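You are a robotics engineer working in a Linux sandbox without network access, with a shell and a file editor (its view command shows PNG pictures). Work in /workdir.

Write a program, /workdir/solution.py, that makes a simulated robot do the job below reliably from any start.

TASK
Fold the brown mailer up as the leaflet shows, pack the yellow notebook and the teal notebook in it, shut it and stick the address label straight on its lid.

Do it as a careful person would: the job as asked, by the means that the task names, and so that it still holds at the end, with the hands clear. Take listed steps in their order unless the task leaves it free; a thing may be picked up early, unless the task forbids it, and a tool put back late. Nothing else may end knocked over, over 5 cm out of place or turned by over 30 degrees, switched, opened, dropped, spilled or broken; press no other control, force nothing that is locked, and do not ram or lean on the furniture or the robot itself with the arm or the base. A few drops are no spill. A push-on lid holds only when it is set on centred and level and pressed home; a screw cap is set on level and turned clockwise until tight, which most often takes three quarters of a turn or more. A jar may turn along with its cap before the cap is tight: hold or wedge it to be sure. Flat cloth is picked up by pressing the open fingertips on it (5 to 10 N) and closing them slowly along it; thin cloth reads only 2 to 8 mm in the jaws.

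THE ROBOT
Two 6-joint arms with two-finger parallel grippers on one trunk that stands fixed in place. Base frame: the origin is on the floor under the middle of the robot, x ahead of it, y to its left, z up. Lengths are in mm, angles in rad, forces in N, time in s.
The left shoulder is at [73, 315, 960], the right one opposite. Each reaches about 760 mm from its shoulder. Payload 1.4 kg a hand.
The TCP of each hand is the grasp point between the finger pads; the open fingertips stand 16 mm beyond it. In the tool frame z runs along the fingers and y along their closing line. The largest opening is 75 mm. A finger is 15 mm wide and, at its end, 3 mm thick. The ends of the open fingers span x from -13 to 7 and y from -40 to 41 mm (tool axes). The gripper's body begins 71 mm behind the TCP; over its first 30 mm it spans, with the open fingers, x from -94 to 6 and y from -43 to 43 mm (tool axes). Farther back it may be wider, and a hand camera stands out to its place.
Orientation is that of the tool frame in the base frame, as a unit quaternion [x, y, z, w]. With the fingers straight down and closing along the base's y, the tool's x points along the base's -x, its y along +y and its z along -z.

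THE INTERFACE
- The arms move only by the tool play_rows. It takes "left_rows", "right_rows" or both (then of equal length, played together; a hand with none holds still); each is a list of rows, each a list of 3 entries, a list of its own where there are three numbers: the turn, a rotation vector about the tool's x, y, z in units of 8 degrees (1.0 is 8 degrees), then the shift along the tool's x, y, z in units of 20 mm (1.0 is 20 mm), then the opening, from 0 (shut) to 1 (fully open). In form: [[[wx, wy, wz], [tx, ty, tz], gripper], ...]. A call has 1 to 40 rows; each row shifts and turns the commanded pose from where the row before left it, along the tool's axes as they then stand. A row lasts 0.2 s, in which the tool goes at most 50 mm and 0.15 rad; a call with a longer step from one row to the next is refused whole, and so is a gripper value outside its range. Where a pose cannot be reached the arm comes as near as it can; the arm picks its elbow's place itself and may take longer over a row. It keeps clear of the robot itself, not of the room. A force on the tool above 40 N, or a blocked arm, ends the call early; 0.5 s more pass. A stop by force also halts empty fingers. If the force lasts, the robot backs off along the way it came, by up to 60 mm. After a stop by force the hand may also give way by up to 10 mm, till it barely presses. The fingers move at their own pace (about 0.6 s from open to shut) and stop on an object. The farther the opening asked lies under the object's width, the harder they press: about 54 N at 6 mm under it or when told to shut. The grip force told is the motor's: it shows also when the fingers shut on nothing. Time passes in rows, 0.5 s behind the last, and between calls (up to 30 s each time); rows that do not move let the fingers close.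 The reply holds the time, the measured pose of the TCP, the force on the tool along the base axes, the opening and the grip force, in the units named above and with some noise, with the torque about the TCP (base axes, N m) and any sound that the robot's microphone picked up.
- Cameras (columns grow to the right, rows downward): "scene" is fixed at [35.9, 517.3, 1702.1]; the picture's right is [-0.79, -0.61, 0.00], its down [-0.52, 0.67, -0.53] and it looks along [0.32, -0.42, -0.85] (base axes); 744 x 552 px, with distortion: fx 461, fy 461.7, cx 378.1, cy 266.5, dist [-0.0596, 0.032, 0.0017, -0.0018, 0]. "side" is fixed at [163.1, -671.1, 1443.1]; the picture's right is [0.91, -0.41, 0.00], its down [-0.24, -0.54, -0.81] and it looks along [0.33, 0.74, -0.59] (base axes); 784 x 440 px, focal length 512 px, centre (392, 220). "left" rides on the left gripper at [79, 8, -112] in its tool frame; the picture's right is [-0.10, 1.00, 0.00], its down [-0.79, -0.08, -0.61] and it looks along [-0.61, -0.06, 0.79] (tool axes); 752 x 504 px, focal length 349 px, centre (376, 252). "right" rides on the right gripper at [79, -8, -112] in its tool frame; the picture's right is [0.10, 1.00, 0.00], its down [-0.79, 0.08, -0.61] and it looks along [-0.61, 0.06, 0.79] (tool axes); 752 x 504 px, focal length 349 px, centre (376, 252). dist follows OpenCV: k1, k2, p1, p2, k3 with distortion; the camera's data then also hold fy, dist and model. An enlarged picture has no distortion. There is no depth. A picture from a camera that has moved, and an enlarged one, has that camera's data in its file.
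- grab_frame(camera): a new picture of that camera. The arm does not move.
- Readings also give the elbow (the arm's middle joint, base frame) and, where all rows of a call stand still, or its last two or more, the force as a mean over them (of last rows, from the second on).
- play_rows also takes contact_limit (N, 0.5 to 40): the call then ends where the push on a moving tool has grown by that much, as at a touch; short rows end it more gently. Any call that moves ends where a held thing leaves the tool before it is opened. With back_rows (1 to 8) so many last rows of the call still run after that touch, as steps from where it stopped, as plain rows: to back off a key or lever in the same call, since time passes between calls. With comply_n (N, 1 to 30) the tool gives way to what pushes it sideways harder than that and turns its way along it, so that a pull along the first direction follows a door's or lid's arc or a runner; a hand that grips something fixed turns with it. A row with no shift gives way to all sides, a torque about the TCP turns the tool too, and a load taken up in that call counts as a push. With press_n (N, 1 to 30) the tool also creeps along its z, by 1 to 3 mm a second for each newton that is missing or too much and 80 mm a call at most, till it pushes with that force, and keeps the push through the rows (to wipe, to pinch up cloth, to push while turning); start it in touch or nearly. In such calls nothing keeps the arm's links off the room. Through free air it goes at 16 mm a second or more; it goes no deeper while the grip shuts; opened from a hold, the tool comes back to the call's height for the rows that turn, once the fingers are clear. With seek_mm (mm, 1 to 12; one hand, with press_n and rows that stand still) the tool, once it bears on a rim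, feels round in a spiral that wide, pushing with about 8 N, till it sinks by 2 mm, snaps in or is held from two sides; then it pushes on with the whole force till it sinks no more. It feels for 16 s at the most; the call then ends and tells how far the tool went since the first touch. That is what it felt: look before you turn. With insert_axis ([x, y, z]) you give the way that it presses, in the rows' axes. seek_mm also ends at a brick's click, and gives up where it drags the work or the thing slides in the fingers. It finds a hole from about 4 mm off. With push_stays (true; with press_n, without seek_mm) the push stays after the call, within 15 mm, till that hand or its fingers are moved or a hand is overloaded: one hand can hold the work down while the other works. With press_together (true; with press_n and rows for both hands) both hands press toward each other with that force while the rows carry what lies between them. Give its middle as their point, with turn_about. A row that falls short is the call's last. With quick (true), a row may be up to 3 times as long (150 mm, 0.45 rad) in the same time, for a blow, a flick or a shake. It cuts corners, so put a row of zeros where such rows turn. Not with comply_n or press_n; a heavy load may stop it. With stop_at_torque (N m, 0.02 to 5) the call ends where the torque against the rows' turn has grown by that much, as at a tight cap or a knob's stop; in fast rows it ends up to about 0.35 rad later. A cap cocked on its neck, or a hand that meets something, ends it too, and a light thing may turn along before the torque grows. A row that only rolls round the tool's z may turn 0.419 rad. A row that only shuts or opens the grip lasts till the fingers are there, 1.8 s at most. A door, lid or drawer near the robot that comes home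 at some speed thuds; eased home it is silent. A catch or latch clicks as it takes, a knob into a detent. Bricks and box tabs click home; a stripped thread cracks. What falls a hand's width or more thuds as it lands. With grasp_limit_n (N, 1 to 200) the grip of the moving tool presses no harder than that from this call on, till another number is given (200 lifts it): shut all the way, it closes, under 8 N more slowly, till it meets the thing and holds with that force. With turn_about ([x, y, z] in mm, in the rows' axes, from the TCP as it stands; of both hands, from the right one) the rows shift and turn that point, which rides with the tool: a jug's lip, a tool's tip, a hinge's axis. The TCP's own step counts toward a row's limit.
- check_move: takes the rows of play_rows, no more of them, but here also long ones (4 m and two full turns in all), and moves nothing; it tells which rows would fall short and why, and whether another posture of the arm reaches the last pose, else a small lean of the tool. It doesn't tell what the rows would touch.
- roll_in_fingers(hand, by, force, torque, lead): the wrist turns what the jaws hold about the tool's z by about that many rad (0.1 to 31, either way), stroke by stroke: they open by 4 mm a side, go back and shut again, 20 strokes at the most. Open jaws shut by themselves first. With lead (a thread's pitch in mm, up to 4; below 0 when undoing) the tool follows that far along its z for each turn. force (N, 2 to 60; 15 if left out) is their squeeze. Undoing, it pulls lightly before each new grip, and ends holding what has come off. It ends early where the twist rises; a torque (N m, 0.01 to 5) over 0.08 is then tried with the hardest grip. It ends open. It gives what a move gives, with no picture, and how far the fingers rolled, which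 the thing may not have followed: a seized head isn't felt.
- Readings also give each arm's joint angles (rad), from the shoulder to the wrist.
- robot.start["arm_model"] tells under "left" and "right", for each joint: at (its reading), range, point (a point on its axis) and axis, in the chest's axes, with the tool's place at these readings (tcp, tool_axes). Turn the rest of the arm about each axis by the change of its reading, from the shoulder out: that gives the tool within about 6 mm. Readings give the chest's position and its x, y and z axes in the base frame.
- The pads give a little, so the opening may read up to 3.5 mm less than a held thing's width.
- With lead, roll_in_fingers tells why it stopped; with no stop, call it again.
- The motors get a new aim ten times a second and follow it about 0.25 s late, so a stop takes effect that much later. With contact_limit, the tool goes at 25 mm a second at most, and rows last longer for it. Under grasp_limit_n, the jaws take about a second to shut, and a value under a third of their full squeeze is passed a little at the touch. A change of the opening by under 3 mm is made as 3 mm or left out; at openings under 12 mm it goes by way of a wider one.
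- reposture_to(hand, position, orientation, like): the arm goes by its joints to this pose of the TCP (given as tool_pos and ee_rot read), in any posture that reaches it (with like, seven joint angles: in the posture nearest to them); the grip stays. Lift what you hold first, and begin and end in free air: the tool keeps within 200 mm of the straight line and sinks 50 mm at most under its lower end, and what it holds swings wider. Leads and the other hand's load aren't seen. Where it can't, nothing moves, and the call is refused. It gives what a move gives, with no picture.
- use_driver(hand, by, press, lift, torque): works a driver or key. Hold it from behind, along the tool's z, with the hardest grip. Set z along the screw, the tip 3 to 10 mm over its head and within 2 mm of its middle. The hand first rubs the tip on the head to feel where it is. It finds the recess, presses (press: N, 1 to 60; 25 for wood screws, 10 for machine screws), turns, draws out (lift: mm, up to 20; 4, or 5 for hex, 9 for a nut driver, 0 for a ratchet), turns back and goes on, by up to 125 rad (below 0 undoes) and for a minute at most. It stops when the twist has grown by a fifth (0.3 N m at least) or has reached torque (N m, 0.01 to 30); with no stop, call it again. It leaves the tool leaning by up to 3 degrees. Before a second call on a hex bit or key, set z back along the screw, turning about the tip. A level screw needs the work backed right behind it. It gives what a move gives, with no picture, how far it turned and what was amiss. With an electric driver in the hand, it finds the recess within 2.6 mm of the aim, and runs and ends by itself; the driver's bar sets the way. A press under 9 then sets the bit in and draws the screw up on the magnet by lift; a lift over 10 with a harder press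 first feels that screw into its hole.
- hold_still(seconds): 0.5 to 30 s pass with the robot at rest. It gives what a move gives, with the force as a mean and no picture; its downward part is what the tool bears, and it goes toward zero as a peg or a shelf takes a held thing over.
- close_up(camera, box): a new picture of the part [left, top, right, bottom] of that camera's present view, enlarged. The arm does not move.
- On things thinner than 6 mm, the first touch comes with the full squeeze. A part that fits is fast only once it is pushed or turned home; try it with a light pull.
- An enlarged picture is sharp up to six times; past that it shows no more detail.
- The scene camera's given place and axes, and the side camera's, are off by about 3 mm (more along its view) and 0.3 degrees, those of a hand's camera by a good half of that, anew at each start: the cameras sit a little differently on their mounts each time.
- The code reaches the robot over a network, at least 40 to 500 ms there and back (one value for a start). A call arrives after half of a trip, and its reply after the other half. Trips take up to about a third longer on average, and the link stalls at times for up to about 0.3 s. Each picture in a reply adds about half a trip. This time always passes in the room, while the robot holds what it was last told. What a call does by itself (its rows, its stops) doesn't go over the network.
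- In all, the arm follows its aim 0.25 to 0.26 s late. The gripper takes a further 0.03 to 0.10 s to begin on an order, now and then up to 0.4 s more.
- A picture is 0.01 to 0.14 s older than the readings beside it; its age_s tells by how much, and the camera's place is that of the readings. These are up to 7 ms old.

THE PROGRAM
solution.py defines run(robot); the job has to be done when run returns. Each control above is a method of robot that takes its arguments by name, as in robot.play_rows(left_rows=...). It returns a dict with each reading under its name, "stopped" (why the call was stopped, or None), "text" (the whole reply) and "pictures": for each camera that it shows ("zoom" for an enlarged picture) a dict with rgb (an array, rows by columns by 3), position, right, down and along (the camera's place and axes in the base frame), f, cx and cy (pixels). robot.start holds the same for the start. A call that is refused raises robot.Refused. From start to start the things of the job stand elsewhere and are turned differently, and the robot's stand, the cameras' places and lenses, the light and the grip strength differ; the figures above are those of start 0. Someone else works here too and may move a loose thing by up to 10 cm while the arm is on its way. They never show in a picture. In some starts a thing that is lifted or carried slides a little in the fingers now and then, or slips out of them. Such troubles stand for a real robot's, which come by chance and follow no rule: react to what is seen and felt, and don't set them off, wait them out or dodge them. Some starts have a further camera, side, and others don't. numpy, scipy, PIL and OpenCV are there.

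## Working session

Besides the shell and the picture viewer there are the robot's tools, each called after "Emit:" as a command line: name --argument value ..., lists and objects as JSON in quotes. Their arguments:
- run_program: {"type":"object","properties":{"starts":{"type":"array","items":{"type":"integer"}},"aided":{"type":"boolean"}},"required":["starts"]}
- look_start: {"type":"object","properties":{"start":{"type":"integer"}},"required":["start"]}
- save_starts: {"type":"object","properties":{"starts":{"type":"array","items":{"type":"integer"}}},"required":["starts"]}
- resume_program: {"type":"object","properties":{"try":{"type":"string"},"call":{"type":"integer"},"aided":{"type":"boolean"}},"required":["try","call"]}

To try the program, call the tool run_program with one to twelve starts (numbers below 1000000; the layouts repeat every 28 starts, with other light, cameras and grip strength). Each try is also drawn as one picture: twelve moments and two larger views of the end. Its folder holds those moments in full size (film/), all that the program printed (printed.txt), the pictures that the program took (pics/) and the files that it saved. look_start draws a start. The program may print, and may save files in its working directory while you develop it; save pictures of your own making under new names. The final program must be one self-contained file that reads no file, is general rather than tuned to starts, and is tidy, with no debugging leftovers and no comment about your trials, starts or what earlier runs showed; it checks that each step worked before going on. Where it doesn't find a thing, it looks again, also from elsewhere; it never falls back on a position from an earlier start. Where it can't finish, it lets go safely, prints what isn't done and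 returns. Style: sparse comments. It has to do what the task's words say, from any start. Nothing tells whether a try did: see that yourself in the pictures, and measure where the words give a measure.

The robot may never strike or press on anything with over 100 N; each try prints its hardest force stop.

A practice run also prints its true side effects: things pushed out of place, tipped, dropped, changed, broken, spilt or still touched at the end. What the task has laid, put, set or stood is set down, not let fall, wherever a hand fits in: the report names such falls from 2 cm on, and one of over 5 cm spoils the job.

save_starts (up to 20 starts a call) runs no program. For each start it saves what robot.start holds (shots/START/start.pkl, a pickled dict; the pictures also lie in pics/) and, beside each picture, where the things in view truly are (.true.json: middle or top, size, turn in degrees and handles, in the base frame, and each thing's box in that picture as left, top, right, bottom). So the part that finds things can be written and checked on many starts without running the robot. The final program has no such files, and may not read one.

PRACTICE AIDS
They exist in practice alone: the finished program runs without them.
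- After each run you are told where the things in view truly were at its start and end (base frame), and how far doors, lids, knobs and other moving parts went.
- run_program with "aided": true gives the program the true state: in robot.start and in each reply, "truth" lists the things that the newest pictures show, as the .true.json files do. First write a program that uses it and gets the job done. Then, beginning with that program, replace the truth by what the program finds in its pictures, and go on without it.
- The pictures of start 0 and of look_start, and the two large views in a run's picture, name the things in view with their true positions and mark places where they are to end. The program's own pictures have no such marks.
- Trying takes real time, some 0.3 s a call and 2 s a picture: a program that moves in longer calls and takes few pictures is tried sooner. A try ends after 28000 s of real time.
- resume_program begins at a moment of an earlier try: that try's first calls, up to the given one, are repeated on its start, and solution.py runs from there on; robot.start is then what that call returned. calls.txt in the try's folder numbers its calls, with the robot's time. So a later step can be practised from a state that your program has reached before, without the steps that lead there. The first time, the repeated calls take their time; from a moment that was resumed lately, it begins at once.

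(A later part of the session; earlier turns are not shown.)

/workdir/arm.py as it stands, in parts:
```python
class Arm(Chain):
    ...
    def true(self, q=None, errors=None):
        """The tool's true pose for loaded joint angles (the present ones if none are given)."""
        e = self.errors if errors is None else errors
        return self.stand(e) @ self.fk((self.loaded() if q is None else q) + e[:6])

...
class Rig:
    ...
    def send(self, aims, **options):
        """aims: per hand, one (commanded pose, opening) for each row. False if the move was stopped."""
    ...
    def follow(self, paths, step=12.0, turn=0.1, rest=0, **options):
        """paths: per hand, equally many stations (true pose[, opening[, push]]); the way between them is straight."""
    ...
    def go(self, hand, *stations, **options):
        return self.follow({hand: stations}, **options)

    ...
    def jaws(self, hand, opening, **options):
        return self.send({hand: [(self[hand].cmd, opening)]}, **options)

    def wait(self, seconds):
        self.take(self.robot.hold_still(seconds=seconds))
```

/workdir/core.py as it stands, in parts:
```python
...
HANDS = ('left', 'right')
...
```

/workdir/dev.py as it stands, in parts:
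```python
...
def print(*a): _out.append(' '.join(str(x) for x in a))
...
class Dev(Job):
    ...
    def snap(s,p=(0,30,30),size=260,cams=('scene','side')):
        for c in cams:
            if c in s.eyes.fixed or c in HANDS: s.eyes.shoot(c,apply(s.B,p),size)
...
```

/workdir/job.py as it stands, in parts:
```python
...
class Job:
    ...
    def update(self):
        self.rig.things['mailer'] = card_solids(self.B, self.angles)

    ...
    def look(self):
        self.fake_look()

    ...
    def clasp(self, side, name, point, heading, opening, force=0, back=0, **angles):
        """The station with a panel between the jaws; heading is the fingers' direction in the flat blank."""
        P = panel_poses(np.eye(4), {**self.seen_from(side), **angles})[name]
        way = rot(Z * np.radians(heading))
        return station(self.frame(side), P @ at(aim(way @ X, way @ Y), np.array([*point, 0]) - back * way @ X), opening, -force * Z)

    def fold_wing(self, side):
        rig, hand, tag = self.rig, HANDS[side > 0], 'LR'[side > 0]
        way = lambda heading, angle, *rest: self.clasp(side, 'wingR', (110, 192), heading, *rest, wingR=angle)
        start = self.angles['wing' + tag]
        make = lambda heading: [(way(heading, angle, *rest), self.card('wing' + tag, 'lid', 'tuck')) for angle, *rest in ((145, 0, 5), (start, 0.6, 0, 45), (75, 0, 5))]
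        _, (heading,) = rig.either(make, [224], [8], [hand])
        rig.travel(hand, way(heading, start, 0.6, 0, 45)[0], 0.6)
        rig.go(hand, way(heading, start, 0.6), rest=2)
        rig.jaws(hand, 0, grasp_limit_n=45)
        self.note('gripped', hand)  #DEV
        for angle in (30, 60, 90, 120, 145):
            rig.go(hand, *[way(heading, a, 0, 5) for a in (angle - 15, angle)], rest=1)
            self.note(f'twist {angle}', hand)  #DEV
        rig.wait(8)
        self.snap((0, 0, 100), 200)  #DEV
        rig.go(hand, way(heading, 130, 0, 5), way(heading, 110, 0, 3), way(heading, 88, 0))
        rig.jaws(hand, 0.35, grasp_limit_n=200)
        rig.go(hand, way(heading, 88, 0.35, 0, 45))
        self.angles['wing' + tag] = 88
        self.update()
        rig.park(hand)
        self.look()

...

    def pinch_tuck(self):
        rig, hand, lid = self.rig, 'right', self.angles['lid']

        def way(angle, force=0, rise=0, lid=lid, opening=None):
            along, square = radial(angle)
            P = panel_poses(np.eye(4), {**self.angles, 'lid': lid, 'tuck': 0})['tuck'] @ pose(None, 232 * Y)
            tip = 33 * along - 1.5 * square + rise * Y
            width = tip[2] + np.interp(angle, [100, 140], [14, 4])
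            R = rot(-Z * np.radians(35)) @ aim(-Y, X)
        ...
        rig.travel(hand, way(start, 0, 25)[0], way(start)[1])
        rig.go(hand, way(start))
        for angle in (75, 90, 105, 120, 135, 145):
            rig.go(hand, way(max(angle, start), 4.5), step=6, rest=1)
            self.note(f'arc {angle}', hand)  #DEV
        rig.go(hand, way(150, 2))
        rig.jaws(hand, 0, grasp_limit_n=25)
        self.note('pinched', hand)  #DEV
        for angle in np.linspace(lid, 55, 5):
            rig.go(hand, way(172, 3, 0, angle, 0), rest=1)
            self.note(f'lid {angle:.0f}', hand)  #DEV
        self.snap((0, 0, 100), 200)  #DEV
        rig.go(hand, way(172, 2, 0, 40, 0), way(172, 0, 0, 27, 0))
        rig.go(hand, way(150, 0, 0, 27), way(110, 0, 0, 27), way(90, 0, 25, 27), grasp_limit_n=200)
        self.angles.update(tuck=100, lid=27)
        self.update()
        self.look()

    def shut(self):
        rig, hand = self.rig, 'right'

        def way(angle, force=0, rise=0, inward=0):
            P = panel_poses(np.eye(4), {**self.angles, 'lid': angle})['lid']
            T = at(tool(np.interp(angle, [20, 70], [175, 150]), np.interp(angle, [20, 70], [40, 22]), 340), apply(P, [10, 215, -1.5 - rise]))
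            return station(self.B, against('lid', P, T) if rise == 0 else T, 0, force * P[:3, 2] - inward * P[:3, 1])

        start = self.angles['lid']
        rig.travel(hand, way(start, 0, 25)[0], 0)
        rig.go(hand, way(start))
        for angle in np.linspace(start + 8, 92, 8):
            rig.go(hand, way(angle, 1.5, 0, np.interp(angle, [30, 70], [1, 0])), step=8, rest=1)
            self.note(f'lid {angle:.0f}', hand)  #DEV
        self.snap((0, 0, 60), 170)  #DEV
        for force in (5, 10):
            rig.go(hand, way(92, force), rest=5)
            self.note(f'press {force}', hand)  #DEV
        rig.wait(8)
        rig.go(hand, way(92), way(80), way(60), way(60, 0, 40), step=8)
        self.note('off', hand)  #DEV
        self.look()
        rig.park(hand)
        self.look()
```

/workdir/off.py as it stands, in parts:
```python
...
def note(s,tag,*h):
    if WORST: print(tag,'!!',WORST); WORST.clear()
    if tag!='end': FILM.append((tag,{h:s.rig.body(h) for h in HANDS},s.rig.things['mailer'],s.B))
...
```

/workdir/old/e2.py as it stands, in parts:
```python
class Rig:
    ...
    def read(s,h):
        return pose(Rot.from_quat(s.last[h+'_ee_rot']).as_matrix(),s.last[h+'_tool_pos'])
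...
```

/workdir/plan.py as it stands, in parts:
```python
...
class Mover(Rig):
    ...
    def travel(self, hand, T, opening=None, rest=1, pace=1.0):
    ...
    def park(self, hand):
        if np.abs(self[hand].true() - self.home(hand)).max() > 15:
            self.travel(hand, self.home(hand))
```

```bash
cd /workdir && cat vis.py sight.py
```

```text
def camera_pose(pic):
    U, _, V = np.linalg.svd(np.column_stack([pic['right'], pic['down'], pic['along']]))
    return pose(U @ V, pic['position'])


class View:
    """One picture with its camera; T is the camera's pose (right, down, along)."""

    def __init__(self, pic, gain=None):
        self.rgb = np.asarray(pic['rgb'], np.float32)
        self.T = camera_pose(pic)
        self.f = np.array([pic['f'], pic.get('fy') or pic['f']])
        self.c = np.array([pic['cx'], pic['cy']]) - 0.5
        self.dist = pic.get('dist')
        self.h, self.w = self.rgb.shape[:2]
        self.gain = self.balance() if gain is None else gain
        self.rgb = self.rgb * self.gain.astype(np.float32)
        r, g, b = cv2.GaussianBlur(self.rgb, (0, 0), 0.7).transpose(2, 0, 1)
        self.warm, self.light = r - b, (r + g + b) / 3
        self.card = (r - b > 0.24 * r) & (r - b < 0.66 * r) & (g > 0.62 * r) & (g < 0.9 * r) & (r > 45)

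    def balance(self):
        px = self.rgb[::4, ::4].reshape(-1, 3)
        hi, lo = px.max(1), px.min(1)
        grey = px[(hi - lo < 0.24 * hi) & (hi > 70) & (hi < 250)]
        if len(grey) < 200:
            return np.ones(3)
        grey = grey[grey[:, 1] >= np.percentile(grey[:, 1], 40)]
        return np.median(grey[:, 1:2] / grey, axis=0)

    def cover(self, parts, pad):
        """Where the solids show in the picture."""
        mask = np.zeros((self.h, self.w), np.uint8)
        for solid, T in parts:
            C = apply(inv(self.T) @ T, solid.points)
            C = C[C[:, 2] > 25]
            if len(C) > 2:
                cv2.fillConvexPoly(mask, cv2.convexHull(np.int32(C[:, :2] / C[:, 2:] * self.f + self.c)), 1)
        return cv2.dilate(mask, np.ones((2 * pad + 1, 2 * pad + 1))).astype(np.float32)

    def project(self, P, T=None):
        T = self.T if T is None else T
        C = (np.asarray(P, float) - T[:3, 3]) @ T[:3, :3]
        xy = C[..., :2] / np.maximum(C[..., 2:], 1)
        if self.dist is not None:
            k1, k2, p1, p2, k3 = self.dist
            x, y = xy[..., 0], xy[..., 1]
            r2 = x * x + y * y
            g = 1 + k1 * r2 + k2 * r2 ** 2 + k3 * r2 ** 3
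            xy = np.stack([x * g + 2 * p1 * x * y + p2 * (r2 + 2 * x * x), y * g + p1 * (r2 + 2 * y * y) + 2 * p2 * x * y], -1)
        return xy * self.f + self.c

    def inside(self, uv, pad=0):
        return (uv[..., 0] >= pad) & (uv[..., 0] < self.w - 1 - pad) & (uv[..., 1] >= pad) & (uv[..., 1] < self.h - 1 - pad)


def sample(image, uv, border=0):
    uv = np.clip(uv, -1e4, 1e4).astype(np.float32)
    flat = uv.reshape(-1, uv.shape[-2], 2) if uv.ndim > 2 else uv[None]
    out = cv2.remap(image.astype(np.float32), flat[..., 0], flat[..., 1], cv2.INTER_LINEAR, borderValue=(border,) * 4)
    return out.reshape(uv.shape[:-1] + image.shape[2:])


def nudge(T, d):
    """T turned by d[:3] (rad) and shifted by d[3:] (mm), both in its own axes."""
    return T @ pose(rot(d[:3]), d[3:])


def solve(residual, x, steps, prior=None, scale=1.0, rounds=3):
    """Robust Gauss-Newton; prior is (mean, sigma). Returns the estimate and its information matrix."""
    x = np.array(x, float)
    mean, sigma = prior if prior is not None else (x.copy(), np.asarray(steps) * 1e4)
    for _ in range(rounds):
        r = residual(x)
        J = np.column_stack([(residual(x + e * s) - r) / s for e, s in zip(np.eye(len(x)), steps)])
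        w = 1 / (1 + (r / scale) ** 2) ** 2 / scale ** 2
        H = J.T @ (J * w[:, None]) + np.diag(1 / np.asarray(sigma) ** 2)
        x -= np.linalg.solve(H, J.T @ (w * r) + (x - mean) / np.asarray(sigma) ** 2)
    return x, H


def _cut_edges(step=4.0):
    """Points on the cut edges of each panel, with the outward direction there."""
    out = {}
    for name, (_, _, _, poly) in PANELS.items():
        pts, nrm = [], []
        for a, b in zip(poly, np.roll(poly, -1, 0)):
            L = np.linalg.norm(b - a)
            n = np.cross((b - a) / L, Z)
            k = max(1, int(L / step))
            for p in a + (b - a) * (np.arange(k)[:, None] + 0.5) / k:
                probe = tuple((p + 0.6 * n)[:2])
                if all(cv2.pointPolygonTest(o[3][:, :2].astype(np.float32), probe, False) < 0 for o in PANELS.values()):
                    pts.append(p)
                    nrm.append(n)
        out[name] = (np.reshape(pts, (-1, 3)), np.reshape(nrm, (-1, 3)))
    return out


CUT = _cut_edges()


def _flat_outline():
    P = np.vstack([c[0] for c in CUT.values()])
    N = np.vstack([c[1] for c in CUT.values()])
    ax, ay = np.abs(P[:, 0]), np.abs(P[:, 1])
    keep = ~((ax < 150) & (ay > 61) & (ay < 67)) & ~((ax > 198) & (np.abs(ay - 33) < 14))
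    return P[keep] + 1.5 * Z, N[keep]


FLAT, FLAT_OUT = _flat_outline()


def find_edges(view, signal, uv, normal, reach, least):
    """Offsets along the normals (px) of the steepest fall of signal, and whether there is one."""
    t = np.arange(-reach - 1, reach + 1.1, 0.5 if reach < 8 else 1.0)
    line = uv[:, None] + t[None, :, None] * normal[:, None]
    v = sample(signal, line)
    fall = (v[:, :-2] - v[:, 2:]) / (t[2] - t[0])
    fall[(sample(view.hidden, line[:, 1:-1], 1) > 0.01)] = 0
    i = np.argmax(fall * (1 - 0.5 * (t[1:-1] / (reach + 1)) ** 2), 1).clip(1, fall.shape[1] - 2)
    k = np.arange(len(uv))
    a, b, c = fall[k, i - 1], fall[k, i], fall[k, i + 1]
    shift = np.clip((a - c) / np.minimum(a - 2 * b + c, -1e-6) / 2, -1, 1)
    return t[1:-1][i] + shift * (t[1] - t[0]), (b > least) & (a != 0) & (c != 0)


def plane(z, x=(-100, 1100), y=(-700, 700), mm=4.0):
    xs, ys = np.meshgrid(np.arange(*x, mm), np.arange(*y, mm))
    return np.stack([xs, ys, np.full(xs.shape, z)], -1)


def flat_pose(x, y, yaw):
    return pose(rot(Z * yaw), [x, y, TABLE + 1.5])


def yaw_of(T):
    return np.arctan2(T[1, 0], T[0, 0])


def find_flat_blank(views):
    """Rough pose of the flat blank, and how well it matches (1 is a perfect match in one view)."""
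    grid, n = plane(TABLE), 82
    seen = sum(sample(np.where(v.hidden > 0, 0, 2.0 * v.card - 1), v.project(grid)) for v in views)
    best = (-np.inf, None)
    for yaw in np.radians(np.arange(0, 360, 3)):
        shape = np.zeros((2 * n + 1, 2 * n + 1), np.uint8)
        for *_, outline in PANELS.values():
            cv2.fillPoly(shape, [np.int32(((outline @ rot(Z * yaw).T)[:, :2] / 4 + n) * 16)], 1, shift=4)
        shape = 2 * shape.astype(np.float32) - cv2.dilate(shape, cv2.getStructuringElement(cv2.MORPH_ELLIPSE, (13, 13)))
        score = cv2.matchTemplate(seen, shape, cv2.TM_CCORR) / np.abs(shape).sum()
        i, j = np.unravel_index(score.argmax(), score.shape)
        if score[i, j] > best[0]:
            best = (score[i, j], flat_pose(*grid[i + n, j + n, :2], yaw))
    return best


def across(view, P, along, out, T=None):
    """Picture positions of edge points, with the edges' normals there that point to the side of out."""
    uv = view.project(P, T)
    t = view.project(P + along, T) - uv
    n = np.c_[t[:, 1], -t[:, 0]] / np.maximum(np.linalg.norm(t, axis=1, keepdims=True), 1e-6)
    return uv, n * np.where(((view.project(P + out, T) - uv) * n).sum(1, keepdims=True) < 0, -1, 1)


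def match_outline(view, B, T, reach):
    """The flat blank's outline in a view: model points, where they show, and the normals."""
    out = FLAT_OUT @ B[:3, :3].T
    uv, n = across(view, apply(B, FLAT), np.cross(Z, out), out, T)
    shift, ok = find_edges(view, view.warm, uv, n, reach, 5 if view.f[0] < 600 else 3)
    ok &= view.inside(uv, 3)
    return FLAT[ok], (uv + shift[:, None] * n)[ok], n[ok]


def align(view, B, reaches):
    """Matches the outline while the camera is let go where the picture says."""
    T = view.T
    for reach in reaches:
        P, seen, n = match = match_outline(view, B, T, reach)
        if len(P) < 30:
            return None
        miss = lambda d: ((view.project(apply(B, P), nudge(T, d)) - seen) * n).sum(1)
        d, _ = solve(miss, np.zeros(6), [1e-4] * 3 + [0.05] * 3, (np.zeros(6), [0.03] * 3 + [6] * 3), max(reach / 2, 1))
        good = (np.abs(miss(d)) < 1.2).sum()
        T = nudge(T, d)
    return match if good > max(60, 0.7 * len(P)) else None


class Eyes:
    """Takes pictures with true camera poses, and learns those poses from the flat blank."""

    def __init__(self, rig):
        self.rig, self.robot = rig, rig.robot
        self.fixed = {c: View(p) for c, p in rig.robot.start['pictures'].items() if c not in HANDS}
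        self.offsets = {c: np.eye(4) for c in self.fixed}

    def shoot(self, camera, around=None, size=260.0):
        """A new view; of a fixed camera enlarged about a point, if one is given."""
        rig = self.rig
        if around is not None and camera in self.fixed:
            whole = self.fixed[camera]
            T = self.offsets[camera] @ whole.T
            half = max(size * whole.f[0] / np.linalg.norm(around - T[:3, 3]), 45) * np.array([1, 0.8])
            uv = np.clip(whole.project(around, T), half, [whole.w, whole.h] - half)
            box = np.clip(np.r_[uv - half, uv + half], 0, [whole.w, whole.h] * 2)
            view = View(self.robot.close_up(camera=camera, box=[int(v) for v in box])['pictures']['zoom'], whole.gain)
        else:
            view = View(self.robot.grab_frame(camera=camera)['pictures'][camera])
        view.camera, view.told = camera, view.T
        if camera in HANDS:
            view.q = rig[camera].loaded()
        self.place(view)
        view.parts = [part for h in HANDS for part in rig.body(h, opening=rig[h].width / 75)[:9 if h == camera else None]]
        view.hidden = view.cover(view.parts, 4)
        return view

    def place(self, view):
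        view.T = self.rig[view.camera].camera(view.q) if view.camera in HANDS else self.offsets[view.camera] @ view.told

    def look_pose(self, hand, target, direction, distance, turn):
        """The tool pose from which the free part of the hand's picture shows the target."""
        R = aim(direction, [np.cos(turn), np.sin(turn), 0]) @ rot(Y * 0.33)
        return pose(R, target - unit(direction) * distance - R @ self.rig[hand].mount[:3, 3])

    def tour(self, hand, target, count):
        """Poses that show the target from postures as different as can be."""
        rig, arm, found = self.rig, self.rig[hand], []
        around = rig.around(hand)
        for _ in range(3000):
            way = np.r_[RANDOM.uniform(-0.9, 0.9, 2), -1]
            T = self.look_pose(hand, target + RANDOM.uniform(-40, 40, 3) * [1, 1, 0], way, RANDOM.uniform(270, 400), RANDOM.uniform(0, 2 * np.pi))
            if len(found) < 70 and arm.slack(T) > 0.15 and rig.room(hand, arm.joints_for(T), 0, around) >= 25:
                found.append((arm.joints_for(T), T))
        chosen = [(arm.q, None)]
        for _ in range(min(count, len(found))):
            chosen.append(max(found, key=lambda f: min(np.linalg.norm((f[0] - c[0]) * [2, 2, 2, 1, 1, 0.7]) for c in chosen)))
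        order, left = chosen[:1], chosen[1:]
        while left:
            order.append(left.pop(int(np.argmin([np.abs(c[0] - order[-1][0]).sum() for c in left]))))
        return [T for _, T in order[1:]]

    def fit_arm(self, hand, B, matches):
        arm = self.rig[hand]
        miss = lambda e: np.concatenate([((v.project(apply(B, P), arm.camera(v.q, e)) - seen) * n).sum(1) for v, (P, seen, n) in matches])
        for scale in (30, 6, 2):
            arm.errors, _ = solve(miss, arm.errors, arm.SIGMA * 1e-3, (np.zeros(18), arm.SIGMA), scale)

    def fit_all(self, B, matches):
        """Both arms' errors, the fixed cameras and the blank's pose together."""
        rig, cameras = self.rig, list(self.fixed)

        def unpack(x):
            moves = {c: nudge(self.fixed[c].T, x[39 + 6 * i:45 + 6 * i]) @ inv(self.fixed[c].T) for i, c in enumerate(cameras)}
            return flat_pose(*x[36:39]), dict(zip(HANDS, (x[:18], x[18:36]))), moves

        def miss(x):
            B, errors, moves = unpack(x)
            at = lambda v: rig[v.camera].camera(v.q, errors[v.camera]) if v.camera in HANDS else moves[v.camera] @ v.told
            return np.concatenate([((v.project(apply(B, P), at(v)) - seen) * n).sum(1) for v, (P, seen, n) in matches])

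        sigma = np.r_[Arm.SIGMA, Arm.SIGMA, 100, 100, 1, ([0.006] * 3 + [3, 3, 6]) * len(cameras)]
        mean = np.r_[np.zeros(36), B[:2, 3], yaw_of(B), np.zeros(6 * len(cameras))]
        x = np.r_[rig['left'].errors, rig['right'].errors, mean[36:]]
        for scale in (12, 3):
            x, _ = solve(miss, x, sigma * 1e-3, (mean, sigma), scale)
        B, errors, self.offsets = unpack(x)
        for h in HANDS:
            rig[h].errors, rig[h].goal = errors[h], None
        return B, np.median(np.abs(miss(x)))

    def calibrate(self):
        """Returns the blank's pose and the views taken."""
        rig = self.rig
        rig.things['unseen'] = [(block((200, 900), (-600, 600), (700, 865), 40), np.eye(4)), (block((620, 900), (-600, 600), (700, 1020), 40), np.eye(4))]
        for h in HANDS:
            rig.park(h)
        views = [self.shoot(c) for c in (*self.fixed, *HANDS)]
        score, B = find_flat_blank(views)
        if score < 0.5:
            raise Stuck('the flat mailer is not in sight')
        middle, matches = apply(B, [0, 50, 0]), []
        for c in self.fixed:
            views.append(self.shoot(c, middle, 310))
            matches.append((views[-1], align(views[-1], B, (24, 16, 10, 6, 4, 3))))
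        for h in HANDS:
            mine = []
            for T in self.tour(h, middle, 9):
                rig.travel(h, T, 0, rest=3)
                views.append(self.shoot(h))
                match = align(views[-1], B, (40, 30, 20, 12, 8, 5, 3, 2)[2 * (len(mine) > 2):])
                if match:
                    mine.append((views[-1], match))
                    self.fit_arm(h, B, mine)
                print('cal', h, match and len(match[0]))  #DEV
            if len(mine) < 4:
                raise Stuck(f'the {h} camera does not show the mailer well enough')
            matches += mine
            rig.park(h)
        B, miss = self.fit_all(B, [m for m in matches if m[1]])
        for view in views:
            self.place(view)
        B, miss = self.fit_all(B, [(v, match_outline(v, B, v.T, 3)) for v in views])
        print('cal', B[:2, 3], np.degrees(yaw_of(B)), miss)  #DEV
        for view in views:
            self.place(view)
        del rig.things['unseen']
        return B, views
```

```bash
cd /workdir && cat off.py mk.py st.py n.sh show.py lg.py ut.py draw.py; ls runs | tail -5; ls runs/057*; ls start0/pics
```

```text
"""off.py steps.py [run# [start] ck#] : dry run from a checkpoint"""
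import sys,os,pickle,glob,json,mk,builtins
ck=mk.find(sys.argv[2:]) if __name__=='__main__' else None
from draw import *
exec(mk.source(sys.argv[1] if __name__=='__main__' else 'st.py',ck)); print=builtins.print
FAKE=globals().get('FAKE',[])
Arm.bent=lambda a:a.goal if a.goal is not None else a.true()
class Fake:
    Refused=Exception
    def __init__(s,start): s.start=start; s.r=dict(start,stopped=None,text=''); s.r.pop('truth',None); s.T={}
    def play_rows(s,**k):
        r=s.r=dict(s.r)
        for h in HANDS:
            T=s.T.setdefault(h,Chain(h).fk(np.delete(r[h+'_joint angles'],2)))
            for w,t,g in k.get(h+'_rows',[]):
                if np.linalg.norm(t)*20>50.01 or np.linalg.norm(w)*np.radians(8)>.1501: print('  !! ROW TOO LONG',h)
                T=T@pose(rot(np.radians(8)*np.array(w)),20*np.array(t)); r[h+'_gripper_width']=75*g
            s.T[h]=T; r[h+'_joint angles']=np.insert(PL[h][0] if h in PL else Chain(h).ik(T)[0],2,0)
        r['t']+=.7+.2*len(k.get('left_rows') or k.get('right_rows')); return r
    def hold_still(s,**k): return s.r
JOB=[]; PL={}; CM={}; WORST={}; BAD={}; FILM=[]
_drive=Rig.drive
def drive(rig,plans,*a,**k):
    for h in HANDS: PL.setdefault(h,(rig[h].q,rig[h].grip))
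    for i in range(len(next(iter(plans.values())))):
        for h in plans: PL[h]=plans[h][i][:2]
        S={h:rig.body(h,*PL[h]) for h in HANDS}
        for h in plans: CM[h]=rig[h].command(plans[h][i][0],plans[h][i][2],0)
        C={h:hand_solids(rig[h],CM.get(h,rig[h].cmd),PL[h][1],whole=True) for h in HANDS}
        v={'hands':(gap(S['left'],S['right']),10),'cmd hands':(gap(C['left'],C['right']),5),'cmd stand':(min(gap(C[h][:17],STAND) for h in plans),5),'cmd margin':(min(100*rig[h].margin(CM[h]) for h in plans),2)}
        for h in plans:
            v.update({f'{h} {n}':(gap(S[h][:17],p),10) for n,p in rig.things.items() if n!='mailer'})
            v.update({h+' table':(lowest(S[h])-760,-.5),h+' slack':(100*rig[h].slack(rig[h].true(PL[h][0]+rig[h].sag(PL[h][0]))),8)})
        if JOB and JOB[0].angles['back']>60: v.update({h+' lid':(gap(S[h][:17],card_solids(JOB[0].B,JOB[0].angles,[k for k in PANELS if k not in ('lid','tuck','wingL','wingR')])),3) for h in plans})
        for n,(x,lim) in v.items():
            if x<lim:
                if x<WORST.get(n,99): BAD[n]=(S,rig.things.get('mailer',[]))
                WORST[n]=round(float(min(x,WORST.get(n,99))),1)
    return _drive(rig,plans,*a,**k)
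Rig.drive=drive
def note(s,tag,*h):
    if WORST: print(tag,'!!',WORST); WORST.clear()
    if tag!='end': FILM.append((tag,{h:s.rig.body(h) for h in HANDS},s.rig.things['mailer'],s.B))
def shot(tag,S,M,B,view): return draw([(S['left'][:17]+S['left'][20:],(200,120,90)),(S['right'][:17]+S['right'][20:],(110,190,110)),(M,(110,160,215))],B,view,title=tag)
Dev.now=lambda s:s.angles; Dev.note=note; Dev.snap=lambda *a,**k:None; Dev.look=Dev.fake_look=lambda s,*a,**k:(s.angles.update(FAKE.pop(0) if FAKE else {}),s.update())
def why(rig,hand,station,mate,card):
    a=rig[hand]; T=inv(a.stand(a.errors))@station[0]; q=a.ik(T)[0]-a.errors[:6]; m=np.minimum(q-a.LO,a.HI-q)
    real,told=rig.bodies(hand,station)
    v={f'j{m.argmin()+1}':100*m.min(),'reach':100*(q[2]-.55) if a.ik(T)[1]<0 else -31-a.ik(T)[1]}
    v.update({n:gap(real[:17]+real[20:],p) for n,p in rig.things.items() if n!='mailer'})
    v.update(mate=gap(real[:17]+real[20:],mate[0]),cmdmate=gap(told[:19],mate[1][:19]),cmdstand=gap(told[:17],STAND),self=gap(told[:13],told[17:20]),table=lowest(real[8:17])-755,
        twist=200*(.42-np.linalg.norm(rotvec(real[8][1][:3,:3].T@told[8][1][:3,:3]))))
    for c in card: v['card '+[k for k in CARD if CARD[k].corners.shape==c[0].corners.shape and np.allclose(CARD[k].corners,c[0].corners)][0]]=5+2*gap(real[:17],[c])
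    return {k:round(float(x)) for k,x in v.items() if x<12}
_fit=Mover.fit
def fit(rig,hand,make,best,spread):
    mark,x=_fit(rig,hand,make,best,spread)
    w=[why(rig,hand,*m) for m in make(*x)]
    if any(w): print('    why',w)
    return mark,x
Mover.fit=fit
def revive(ck):
    d=os.path.dirname(ck); n=int(ck[:-4].split('_')[-1]); L=pickle.load(open(d+'/log.pkl','rb'))
    robot=Log(Fake(L[0][2])); job,_,robot.truth,done=thaw(open(ck,'rb').read(),robot); robot.r.__init__(job.rig.reply); PL.clear(); CM.clear()
    robot.r.T={h:job.rig[h].cmd for h in HANDS}
    JOB[:]=[job]; return job,done
if __name__=='__main__':
    job,done=revive(ck)
    for step in STEPS[STEPS.index(done[-1])+1:]:
        t=time.time(); eval('job.'+step+('' if '(' in step else '()')); job.note('end'); print('==',step,f"{time.time()-t:.1f}s cpu, t={job.rig.reply['t']:.0f}")
    V=eval(os.environ.get('V','[(-60,25),(0,0),(-90,89)]'))
    if 'F' in os.environ: sheet([shot(*f,v) for f in eval('FILM['+os.environ['F']+']') for v in V],max(3,len(V)) if len(V)>1 else 4)
    elif BAD: sheet([shot(n,*b,job.B,v) for n,b in list(BAD.items())[:3] for v in V])
"""mk.py steps.py [run# [start] ck#]  -> solution.py"""
import sys,glob,base64
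SRC='core model vis arm solid plan sight job'.split()
def source(steps,ck=None):
    st=base64.b64encode(open(ck,'rb').read()).decode() if ck else ''
    return ''.join(open(f'/workdir/{f}.py').read() for f in SRC+['dev'])+open(steps).read()+f'\nSTATE={st!r}\n'
def find(args):
    if not args: return None
    run=f'runs/{int(args[0]):03d}_'+(f'start{args[1]}' if len(args)>2 else '*')
    return glob.glob(f'{run}/ck_{args[-1]}_*.pkl')[0]
if __name__=='__main__':
    ck=find(sys.argv[2:]); open('solution.py','w').write(source(sys.argv[1],ck))
    if ck: print('try',ck.split('/')[1],'call',ck[:-4].split('_')[-1])
STEPS=['calibrate','fake_survey','sides','pry_front','fold_back','fold_front','turn(400,35,-90)','fold_ears(1)','straighten(1)','raise_side(1)','roll_side(1)',
'fold_ears(-1)','raise_side(-1)','roll_side(-1)','turn(400,0,-90)','fake_books',"pack('teal')","pack('yellow')",'fold_wing(1)','fold_wing(-1)','fold_tuck','pinch_tuck','shut']
FAKE=[{'outerR':90,'topR':90,'innerR':90},{},{'outerL':12},{'outerL':90,'topL':90,'innerL':90}]
for d in $(ls -d /workdir/runs/$(ls /workdir/runs | tail -1 | cut -c1-3)_*); do echo "## $d"; python3 - $d/notes.txt <<'P'
import sys,re
last=None
for l in open(sys.argv[1]):
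    l=re.sub(r' t=\d+','',l.rstrip()); m=re.search(r'B=\([^)]*\)',l)
    if m:
        if m[0]==last: l=l.replace(m[0],'')
        last=m[0]
    print(re.sub(r' +',' ',l).replace('[ ','['))
P
done
import sys,glob,cv2,numpy as np
from ut import grid
run=sorted(glob.glob('/workdir/runs/%s*'%(sys.argv[1] if sys.argv[1]!='l' else '')))[-1]
fs=[f for f in sorted(glob.glob(run+'/pics/*.png')) if '/000_' not in f]
if len(sys.argv)>2: fs=eval('fs['+sys.argv[2]+']') if ':' in sys.argv[2] else [fs[int(i)] for i in sys.argv[2].split(',')]
c=int(sys.argv[3]) if len(sys.argv)>3 else 3
W=int(sys.argv[4]) if len(sys.argv)>4 else 560
ims=[]
for f in fs:
    im=cv2.imread(f); im=(255*(im/255)**.75).astype(np.uint8); k=min(W/im.shape[1],W*.74/im.shape[0]); im=cv2.resize(im,None,fx=k,fy=k,interpolation=cv2.INTER_AREA)
    o=np.zeros((int(W*.74)+1,W+1,3),np.uint8); o[:im.shape[0],:im.shape[1]]=im; cv2.putText(o,f.split('/')[-1][:-4],(5,18),0,.6,(0,0,255),2); ims.append(o)
cv2.imwrite('/workdir/v/a.jpg',grid(ims,c)); print(run,len(fs))
"""lg.py run# a b hand [tipy]: per call tip position in the blank frame"""
import sys,glob,pickle,numpy as np
sys.argv,args=sys.argv[:1],sys.argv[1:]
from off import *
d=sorted(glob.glob(f'runs/{args[0]}*'))[-1]; L=pickle.load(open(d+'/log.pkl','rb'))
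ck=sorted(glob.glob(d+'/ck_*.pkl'),key=lambda f:int(f[:-4].split('_')[-1]))[-1]
job,n,truth,done=thaw(open(ck,'rb').read(),None); n0=int(open(d+'/solution.py').read().count('zzzz'))
import re,base64
st=re.search(r"STATE='(.*)'",open(d+'/solution.py').read())[1]
n0=thaw(base64.b64decode(st),None)[1] if st else 0
a=job.rig[args[3]]; tip=np.array([0,float(args[4]) if len(args)>4 else 0,16]); T={}; old={}
for i,(name,k,r) in enumerate(L):
    for t in r.get('truth',[]): T[t['name']]=t
    if a.hand+'_joint angles' in r: a.update(r)
    if int(args[1])<=i+n0<=int(args[2]) and name=='play_rows':
        B,A=true_state({**truth,**T},{t['name'] for t in r.get('truth',[])}); B=job.G@B
        print(i+n0,len(k.get(a.hand+'_rows',[])),apply(inv(B)@a.true(),tip),'F',a.force@B[:3,:3],'w',a.width,{k:round(v) for k,v in A.items() if abs(v-old.get(k,v))>.9}); old=A
import json,glob,pickle,numpy as np,cv2
np.set_printoptions(precision=1,suppress=True,linewidth=200)
def loadpic(path):
    p=json.load(open(path[:-4]+'.json'))
    p={k:(np.array(v,float) if isinstance(v,list) else v) for k,v in p.items()}
    p['rgb']=cv2.imread(path)[:,:,::-1].copy()
    return p
def start(n): return pickle.load(open(f'/workdir/shots/{n}/start.pkl','rb'))
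def truth(n):
    th={}
    for f in glob.glob(f'/workdir/shots/{n}/pics/*.true.json'):
        for t in json.load(open(f))['things']: th[t['name']]=t
    return th
def project(p,X):
    X=np.asarray(X,float)-p['position']
    z=X@p['along']; x=X@p['right']/z; y=X@p['down']/z
    if 'dist' in p:
        k1,k2,p1,p2,k3=p['dist']; r2=x*x+y*y; g=1+k1*r2+k2*r2*r2+k3*r2**3
        x,y=x*g+2*p1*x*y+p2*(r2+2*x*x), y*g+p1*(r2+2*y*y)+2*p2*x*y
    uv=np.stack([p['f']*x+p['cx'],p.get('fy',p['f'])*y+p['cy']],-1)
    uv[z<=0]=-1e4
    return uv
def ortho(p,o,ex,ey,w,h):
    u,v=np.meshgrid(np.arange(w),np.arange(h))
    X=np.array(o)+u[...,None]*np.array(ex)+v[...,None]*np.array(ey)
    uv=project(p,X).astype(np.float32)
    return cv2.remap(p['rgb'],uv[...,0],uv[...,1],cv2.INTER_CUBIC)
def save(n,im): cv2.imwrite('/workdir/v/'+n,np.ascontiguousarray(im[:,:,::-1]))
def grid(ims,c):
    ims=list(ims)
    while len(ims)%c: ims.append(ims[0]*0)
    return np.vstack([np.hstack(ims[i:i+c]) for i in range(0,len(ims),c)])
def plot(xs,ys,cols=None,title='',size=(330,250),line=False):
    im=np.full((size[1],size[0],3),255,np.uint8); xs=np.asarray(xs,float); ys=np.asarray(ys,float)
    x0,x1,y0,y1=xs.min(),xs.max()+1e-9,ys.min(),ys.max()+1e-9
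    pts=np.c_[45+(xs-x0)/(x1-x0)*(size[0]-55),size[1]-25-(ys-y0)/(y1-y0)*(size[1]-50)].astype(int)
    for i,p in enumerate(pts): cv2.circle(im,p,3,(0,0,0) if cols is None else ((255,0,0) if cols[i]>0 else (0,0,255)),-1)
    if line: cv2.polylines(im,[pts],False,(100,100,100))
    for t,p in ((title,(60,14)),('%.2f'%y1,(0,28)),('%.2f'%y0,(0,size[1]-22)),('%.2f'%x0,(40,size[1]-5)),('%.2f'%x1,(size[0]-45,size[1]-5))): cv2.putText(im,t,p,0,.45,(0,0,0))
    return im
import numpy as np,cv2
from scipy.spatial import ConvexHull
def draw(groups,B,view=(-60,30),size=420,span=520,centre=(0,20,70),title=''):
    """groups: [(parts,colour)], seen in frame B from bearing/elevation"""
    a,e=np.radians(view); d=np.array([np.cos(a)*np.cos(e),np.sin(a)*np.cos(e),np.sin(e)]); r=np.array([-np.sin(a),np.cos(a),0]); u=np.cross(d,r)
    M=np.array([r,-u,d]); k=size/span; im=np.full((size,size,3),245,np.uint8); zb=np.full((size,size),-1e9); Bi=np.linalg.inv(B)
    for parts,col in groups:
        for s,T in parts:
            D=Bi@T; P=(s.corners@D[:3,:3].T+D[:3,3]-centre)@M.T; h=ConvexHull(P)
            for tri,eq in zip(h.simplices,h.equations):
                if eq[2]<=1e-3: continue
                q=P[tri,:2]*k+size/2; x0,y0=np.clip(q.min(0).astype(int)-1,0,size); x1,y1=np.clip(q.max(0).astype(int)+2,0,size)
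                if x1<=x0 or y1<=y0: continue
                m=np.zeros((y1-y0,x1-x0),np.uint8); cv2.fillConvexPoly(m,np.int32((q-[x0,y0])*16),1,shift=4); yy,xx=np.nonzero(m); yy+=y0; xx+=x0
                z=np.minimum(-(eq[0]*(xx-size/2)/k+eq[1]*(yy-size/2)/k+eq[3])/eq[2],P[tri,2].max()); ok=z>zb[yy,xx]
                zb[yy[ok],xx[ok]]=z[ok]; im[yy[ok],xx[ok]]=np.array(col)*(.62+.38*eq[:3]@[-.35,-.6,.72])
    cv2.putText(im,title,(4,14),0,.5,(0,0,0)); return im
def sheet(ims,c=3,name='v/a.jpg'):
    ims=list(ims)
    while len(ims)%c: ims.append(ims[0]*0+255)
    cv2.imwrite('/workdir/'+name,np.vstack([np.hstack(ims[i:i+c]) for i in range(0,len(ims),c)]))
053_start19
054_start19
055_start19
056_start19
057_start19
calls.txt
ck_11_215.pkl
ck_12_230.pkl
ck_13_250.pkl
ck_14_268.pkl
ck_15_279.pkl
ck_16_280.pkl
ck_17_298.pkl
ck_18_316.pkl
ck_19_334.pkl
film
film.png
log.pkl
notes.txt
pics
printed.txt
shots.pkl
solution.py
000_left.json
000_left.png
000_right.json
000_right.png
000_scene.json
000_scene.png
000_side.json
000_side.png
```

```bash
cd /workdir
sh n.sh | tail -40; ls runs/057_start19/pics | tail -12; python -c "
import json
t=json.load(open('shots/19/pics/000_scene.true.json'))
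print(t.keys())
for x in t['things']: 
    if x['name'] in ('brown mailer','brown mailer lid','brown mailer tuck flap','address label','brown mailer right lid wing') or 'mailer' not in x['name']: print(x)
"
```

```text
rung 68 [7.9 12.9 5.5] tilt180 #291 B=(401.7,0.2,-89.3) |l e=[1.1 -3.2 0. ] F=[-0.1 -0.3 0.2] w=60
rung 80 [7.9 12.9 5.5] tilt180 #292 |l e=[1.7 -0.9 0.5] F=[-0.3 -0.4 0.5] w=63
rung 80 [7.9 11.9 5.5] tilt180 #293 B=(400.3,0.6,-89.1) front=90 |l e=[0.5 2. -0.1] F=[-0.2 -0.9 0.9] w=63
rung 80 [7.9 11.9 5.5] tilt180 #294 B=(399.4,0.7,-89.1) |l e=[0.2 -0.5 -1.9] F=[-0. -0.4 0.7] w=63
done 41s #298 B=(399.5,0.6,-89.1)
== pack('yellow')
fit left [20.] 20.0
gripped #301 B=(399.8,0.5,-88.9) |l e=[1.9 -3. -2.9] F=[0.2 -0.7 2.6] w=7
above #303 B=(399.5,0.6,-89.0) |l e=[-2.1 -4.1 -6.2] F=[0.2 0.7 0.3] w=7
rung 40 [7.4 25.2 46.5] tilt131 #306 B=(399.4,0.7,-89.1) |l e=[-0.4 -0.9 -1.1] F=[0.3 1. -1. ] w=15
rung 42 [6.4 24.2 44.5] tilt135 #307 |l e=[1. -2.5 -2.1] F=[-0.1 -0.2 0.3] w=30
rung 55 [6.3 18.2 34.5] tilt151 #308 B=(399.4,0.6,-89.1) |l e=[-0. -4. -2.3] F=[-0.1 0.1 0.3] w=50
rung 68 [5.2 13.3 12.5] tilt180 #309 B=(399.6,0.6,-89.2) |l e=[-0.2 -1.8 -0.5] F=[-0.5 -0.8 1.3] w=60
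rung 80 [5.2 13.3 12.5] tilt180 #310 |l e=[1.5 -0.1 1.6] F=[-0.2 -0.2 -0. ] w=63
rung 80 [5.2 13.3 12.5] tilt180 #311 |l e=[-1.2 -0.1 -0.9] F=[-0.1 -0.5 1.1] w=63
rung 80 [5.2 13.3 12.5] tilt180 #312 B=(399.5,0.6,-89.0) |l e=[0.8 0.2 -1.3] F=[-0. -0.1 0.2] w=63
done 37s #316 B=(399.8,0.6,-89.3)
== fold_wing(1)
fit right [224.] 19.2
gripped #319 B=(399.4,0.7,-89.1) |r e=[-0.4 0.5 -1.6] F=[0.7 -0.3 1.1] w=2
twist 30 #320 B=(428.0,13.1,-105.3 z763 t1) wingR=13 back=90 |r e=[2.2 0.1 -2.7] F=[0.6 -1.1 -3.3] w=2
twist 60 #321 B=(490.1,13.6,-137.1 z768 t4) wingR=12 lid=6 |r e=[6.1 1. -2.7] F=[-0.9 -0.9 -4.7] w=2
twist 90 #322 B=(541.9,-16.4,-168.1 z771 t6) lid=4 |r e=[8.1 0.6 -2.2] F=[-1.3 -0.1 -6.4] w=2
twist 120 #323 B=(566.7,-56.2,167.7 z773 t6) wingR=17 lid=1 |r e=[8.7 -1.3 -2.6] F=[-1.1 -0.7 -6. ] w=2
twist 145 #324 B=(566.0,-56.1,167.1 z772 t6) wingR=40 lid=2 |r e=[8.9 -1.3 -3.4] F=[-1.2 -0.4 -6.4] w=2
done 62s #334 B=(533.0,-7.3,-165.9) wingR=16 lid=4
== fold_wing(-1)
fit left [232.] -258.7
Traceback (most recent call last):
 File "solution.py", line 1560, in run
 print('==',step); t=time.time(); eval('job.'+step+('' if '(' in step else '()')); done.append(step)
 ~~~~^^^^^^^^^^^^^^^^^^^^^^^^^^^^^^^^^^^^^^^^^^^
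 File "<string>", line 1, in <module>
 File "solution.py", line 1362, in fold_wing
 _, (heading,) = rig.either(make, [224], [8], [hand])
 ~~~~~~~~~~^^^^^^^^^^^^^^^^^^^^^^^^^^
 File "solution.py", line 708, in either
 raise Stuck('there is no room for a hand')
<run_path>.Stuck: there is no room for a hand

366_zoom.json
366_zoom.png
367_zoom.json
367_zoom.png
379_zoom.json
379_zoom.png
380_zoom.json
380_zoom.png
385_zoom.json
385_zoom.png
386_zoom.json
386_zoom.png
dict_keys(['time_s', 'things'])
{'name': 'brown mailer', 'centre': [400.0, 119.0, 761.0], 'size': [196.0, 125.0, 3.0], 'yaw': 163.0, 'tilt': 0, 'foot_top_z': [760.0, 763.0], 'box': [365, 238, 486, 291]}
{'name': 'yellow notebook', 'centre': [401.0, 386.0, 815.0], 'size': [94.0, 146.0, 7.0], 'yaw': 180.0, 'tilt': 90, 'foot_top_z': [768.0, 862.0], 'box': [426, 136, 433, 152]}
{'name': 'teal notebook', 'centre': [405.0, 330.0, 815.0], 'size': [94.0, 146.0, 7.0], 'yaw': 180.0, 'tilt': 90, 'foot_top_z': [768.0, 862.0], 'box': [391, 148, 444, 192]}
{'name': 'address label', 'centre': [278.0, -277.0, 835.0], 'size': [60.0, 85.0, 0.0], 'yaw': -113.0, 'tilt': 0, 'foot_top_z': [834.0, 836.0], 'box': [365, 406, 449, 460]}
{'name': 'brown mailer right lid wing', 'centre': [249.0, -16.0, 761.0], 'handles': [[231.0, -25.0, 761.0]], 'moves': 'turns', 'axis': [0.3, 0.95, 0.0], 'pivot': [266.0, -17.0, 761.0], 'now': 0.0, 'shut_open': [90.0, 0.0], 'box': [333, 302, 368, 354]}
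{'name': 'brown mailer lid', 'centre': [349.0, -44.0, 761.0], 'moves': 'turns', 'axis': [-0.95, 0.3, 0.0], 'pivot': [367.0, 14.0, 761.0], 'now': -0.0, 'shut_open': [90.0, 0.0], 'box': [356, 301, 479, 368]}
{'name': 'sample holder', 'centre': [403.0, 358.0, 776.0], 'size': [104.0, 120.0, 33.0], 'yaw': -85.0, 'tilt': 0, 'foot_top_z': [760.0, 793.0], 'box': [384, 182, 438, 209]}
{'name': 'brown mailer tuck flap', 'centre': [325.0, -122.0, 761.0], 'handles': [[321.0, -134.0, 761.0]], 'moves': 'turns', 'axis': [-0.95, 0.3, 0.0], 'pivot': [331.0, -102.0, 761.0], 'now': -0.0, 'shut_open': [90.0, 0.0], 'box': [358, 357, 475, 388]}
```

```bash
cd /workdir && python show.py 057 -6: 3 560; ls v | head -40
```

```text
/workdir/runs/057_start19 6
a.jpg
a.png
all.jpg
b1.jpg
b2.jpg
lay.jpg
scenes0.jpg
scenes1.jpg
scenes2.jpg
scenes3.jpg
scenes4.jpg
```

View /workdir/v/a.jpg

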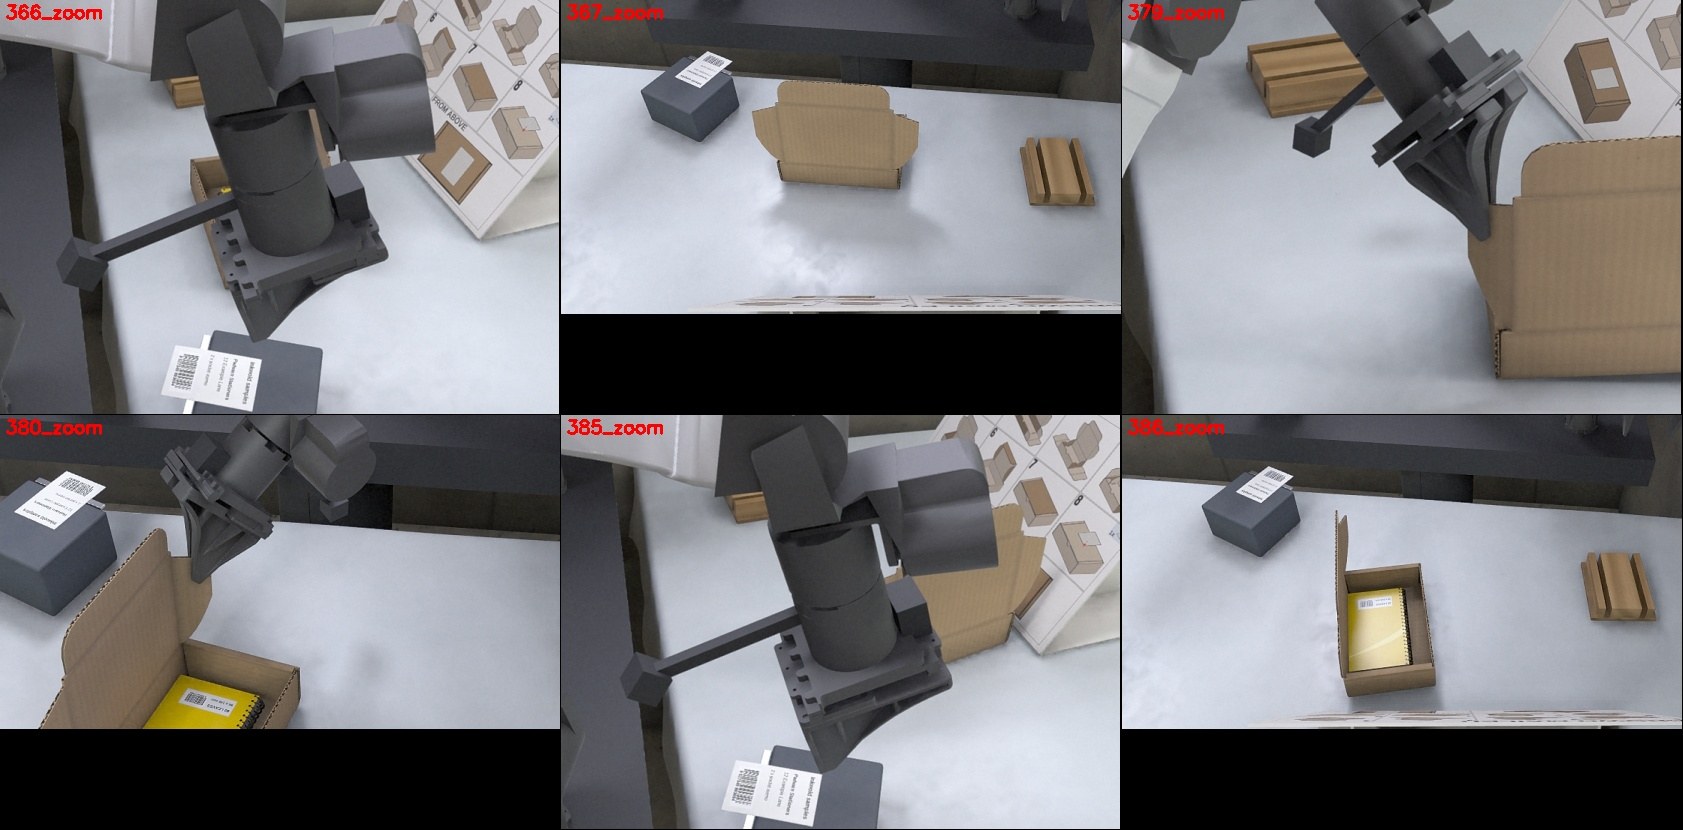

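```bash
cd /workdir && python - <<'E'
import re
s=open('job.py').read()
a=s.index('    def fold_wing(self, side):'); b=s.index('    def pinch_tuck(self):')
s=s[:a]+'''    def wing_way(self, hand, angle, *rest):
        return self.clasp(-self.rig[hand].s, 'wingR', (110, 192), 226, *rest, wingR=angle)

    def fold_wings(self, most=132):
        """Both hands take a wing, so that each keeps the mailer from turning while the other twists."""
        rig, start = self.rig, {h: self.angles['wing' + h[0].upper()] for h in HANDS}
        for h in HANDS:
            rig.travel(h, self.wing_way(h, start[h], 0.6, 0, 45)[0], 0.6)
        rig.follow({h: [self.wing_way(h, start[h], 0.6)] for h in HANDS}, rest=2)
        rig.send({h: [(rig[h].cmd, 0)] for h in HANDS}, grasp_limit_n=45)
        self.note('gripped', *HANDS)  #DEV
        for h in HANDS[::-1]:
            for angle in (45, 90, most):
                rig.go(h, *[self.wing_way(h, a, 0) for a in (angle - 30, angle - 15, angle)], rest=1)
                self.note(f'twist {angle}', *HANDS)  #DEV
            rig.wait(8)
            rig.go(h, *[self.wing_way(h, a, 0) for a in np.linspace(most, 75, 4)])
            self.angles['wing' + h[0].upper()] = 75
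        self.update()
        self.release_wing('right')

    def release_wing(self, hand):
        self.rig.jaws(hand, 0.35, grasp_limit_n=200)
        self.rig.go(hand, self.wing_way(hand, 75, 0.35, 0, 45))

    def fold_tuck(self):
        rig, hand = self.rig, 'right'
        way = lambda angle, *rest: self.clasp(1, 'tuck', (25, 243), 235, *rest, tuck=angle)
        self.look()
        rig.travel(hand, way(0, 0.6, 0, 45)[0], 0.6)
        rig.go(hand, way(0, 0.6), rest=2)
        rig.jaws(hand, 0, grasp_limit_n=45)
        self.note('gripped', hand)  #DEV
        for angle in (30, 60, 90, 112):
            rig.go(hand, *[way(a, 0) for a in (angle - 12, angle)], rest=1)
            self.note(f'pitch {angle}', *HANDS)  #DEV
        rig.wait(5)
        self.snap((0, 0, 100), 200)  #DEV
        rig.go(hand, way(88, 0), way(65, 0))
        rig.jaws(hand, 0.35, grasp_limit_n=200)
        rig.go(hand, way(65, 0.35, 0, 50))
        self.angles['tuck'] = 65
        self.update()
        self.look()

'''+s[b:]
a=s.index("        for angle in np.linspace(lid, 55, 5):"); b=s.index('    def shut(self):')
s=s[:a]+'''        rig.go(hand, way(172, 3, 0, lid, 0), rest=1)
        self.release_wing('left')
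        rig.park('left')
        self.note('held', hand)  #DEV
        for angle in np.linspace(lid, 50, 4)[1:]:
            rig.go(hand, way(172, 3, 0, angle, 0), rest=1)
            self.note(f'lid {angle:.0f}', hand)  #DEV
        self.snap((0, 0, 100), 200)  #DEV
        rig.go(hand, way(172, 2, 0, 38, 0), way(172, 0, 0, 27, 0))
        rig.go(hand, way(150, 0, 0, 27), way(110, 0, 0, 27), way(90, 0, 25, 27), grasp_limit_n=200)
        self.angles.update(tuck=100, lid=27)
        self.update()
        self.look()

'''+s[b:]
open('job.py','w').write(s)
s=open('st.py').read().replace("'fold_wing(1)','fold_wing(-1)'","'fold_wings'")
s=s[:s.index('FAKE')]+'FAKE=[]\n'
open('st.py','w').write(s)
E
F=0:16:2 V='[(-60,25),(0,0)]' python off.py st.py 57 18
```

```text
twist 45 !! {'right lid': -2.5}
twist 132 !! {'right lid': -0.7}
twist 45 !! {'right lid': -0.7, 'left lid': -2.5}
twist 132 !! {'hands': -16.0, 'cmd hands': -20.1, 'left lid': -0.7}
end !! {'hands': -16.0, 'cmd hands': -20.1, 'left lid': -0.7}
== fold_wings 0.6s cpu, t=766
gripped !! {'right slack': -4.8}
pitch 30 !! {'right lid': -4.3}
pitch 60 !! {'right lid': -0.1}
pitch 90 !! {'right slack': -18.4, 'cmd margin': -19.5}
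pitch 112 !! {'cmd margin': -66.9, 'right slack': -65.9}
end !! {'cmd margin': -59.4, 'right slack': -58.4}
== fold_tuck 0.5s cpu, t=789
arc 75 !! {'hands': 7.7, 'right lid': -1.4}
arc 90 !! {'right lid': -1.5}
arc 105 !! {'right lid': -1.9}
arc 120 !! {'right lid': -2.2}
arc 135 !! {'right lid': -2.0}
arc 145 !! {'right lid': -1.5}
pinched !! {'right lid': -1.4}
held !! {'right lid': -2.6, 'left lid': -1.8}
lid 21 !! {'right lid': -5.2}
lid 35 !! {'right lid': -6.3}
end !! {'right lid': -7.3}
== pinch_tuck 1.0s cpu, t=826
lid 35 !! {'right lid': -2.8}
lid 43 !! {'right lid': -2.4}
lid 51 !! {'right lid': -1.5}
lid 59 !! {'right lid': -2.8}
lid 68 !! {'right lid': -3.8}
lid 76 !! {'right lid': -4.7}
lid 84 !! {'right lid': -6.5}
lid 92 !! {'right lid': -6.9}
press 5 !! {'right lid': -6.9}
press 10 !! {'right lid': -6.9}
off !! {'right lid': -6.9}
== shut 2.9s cpu, t=854
```

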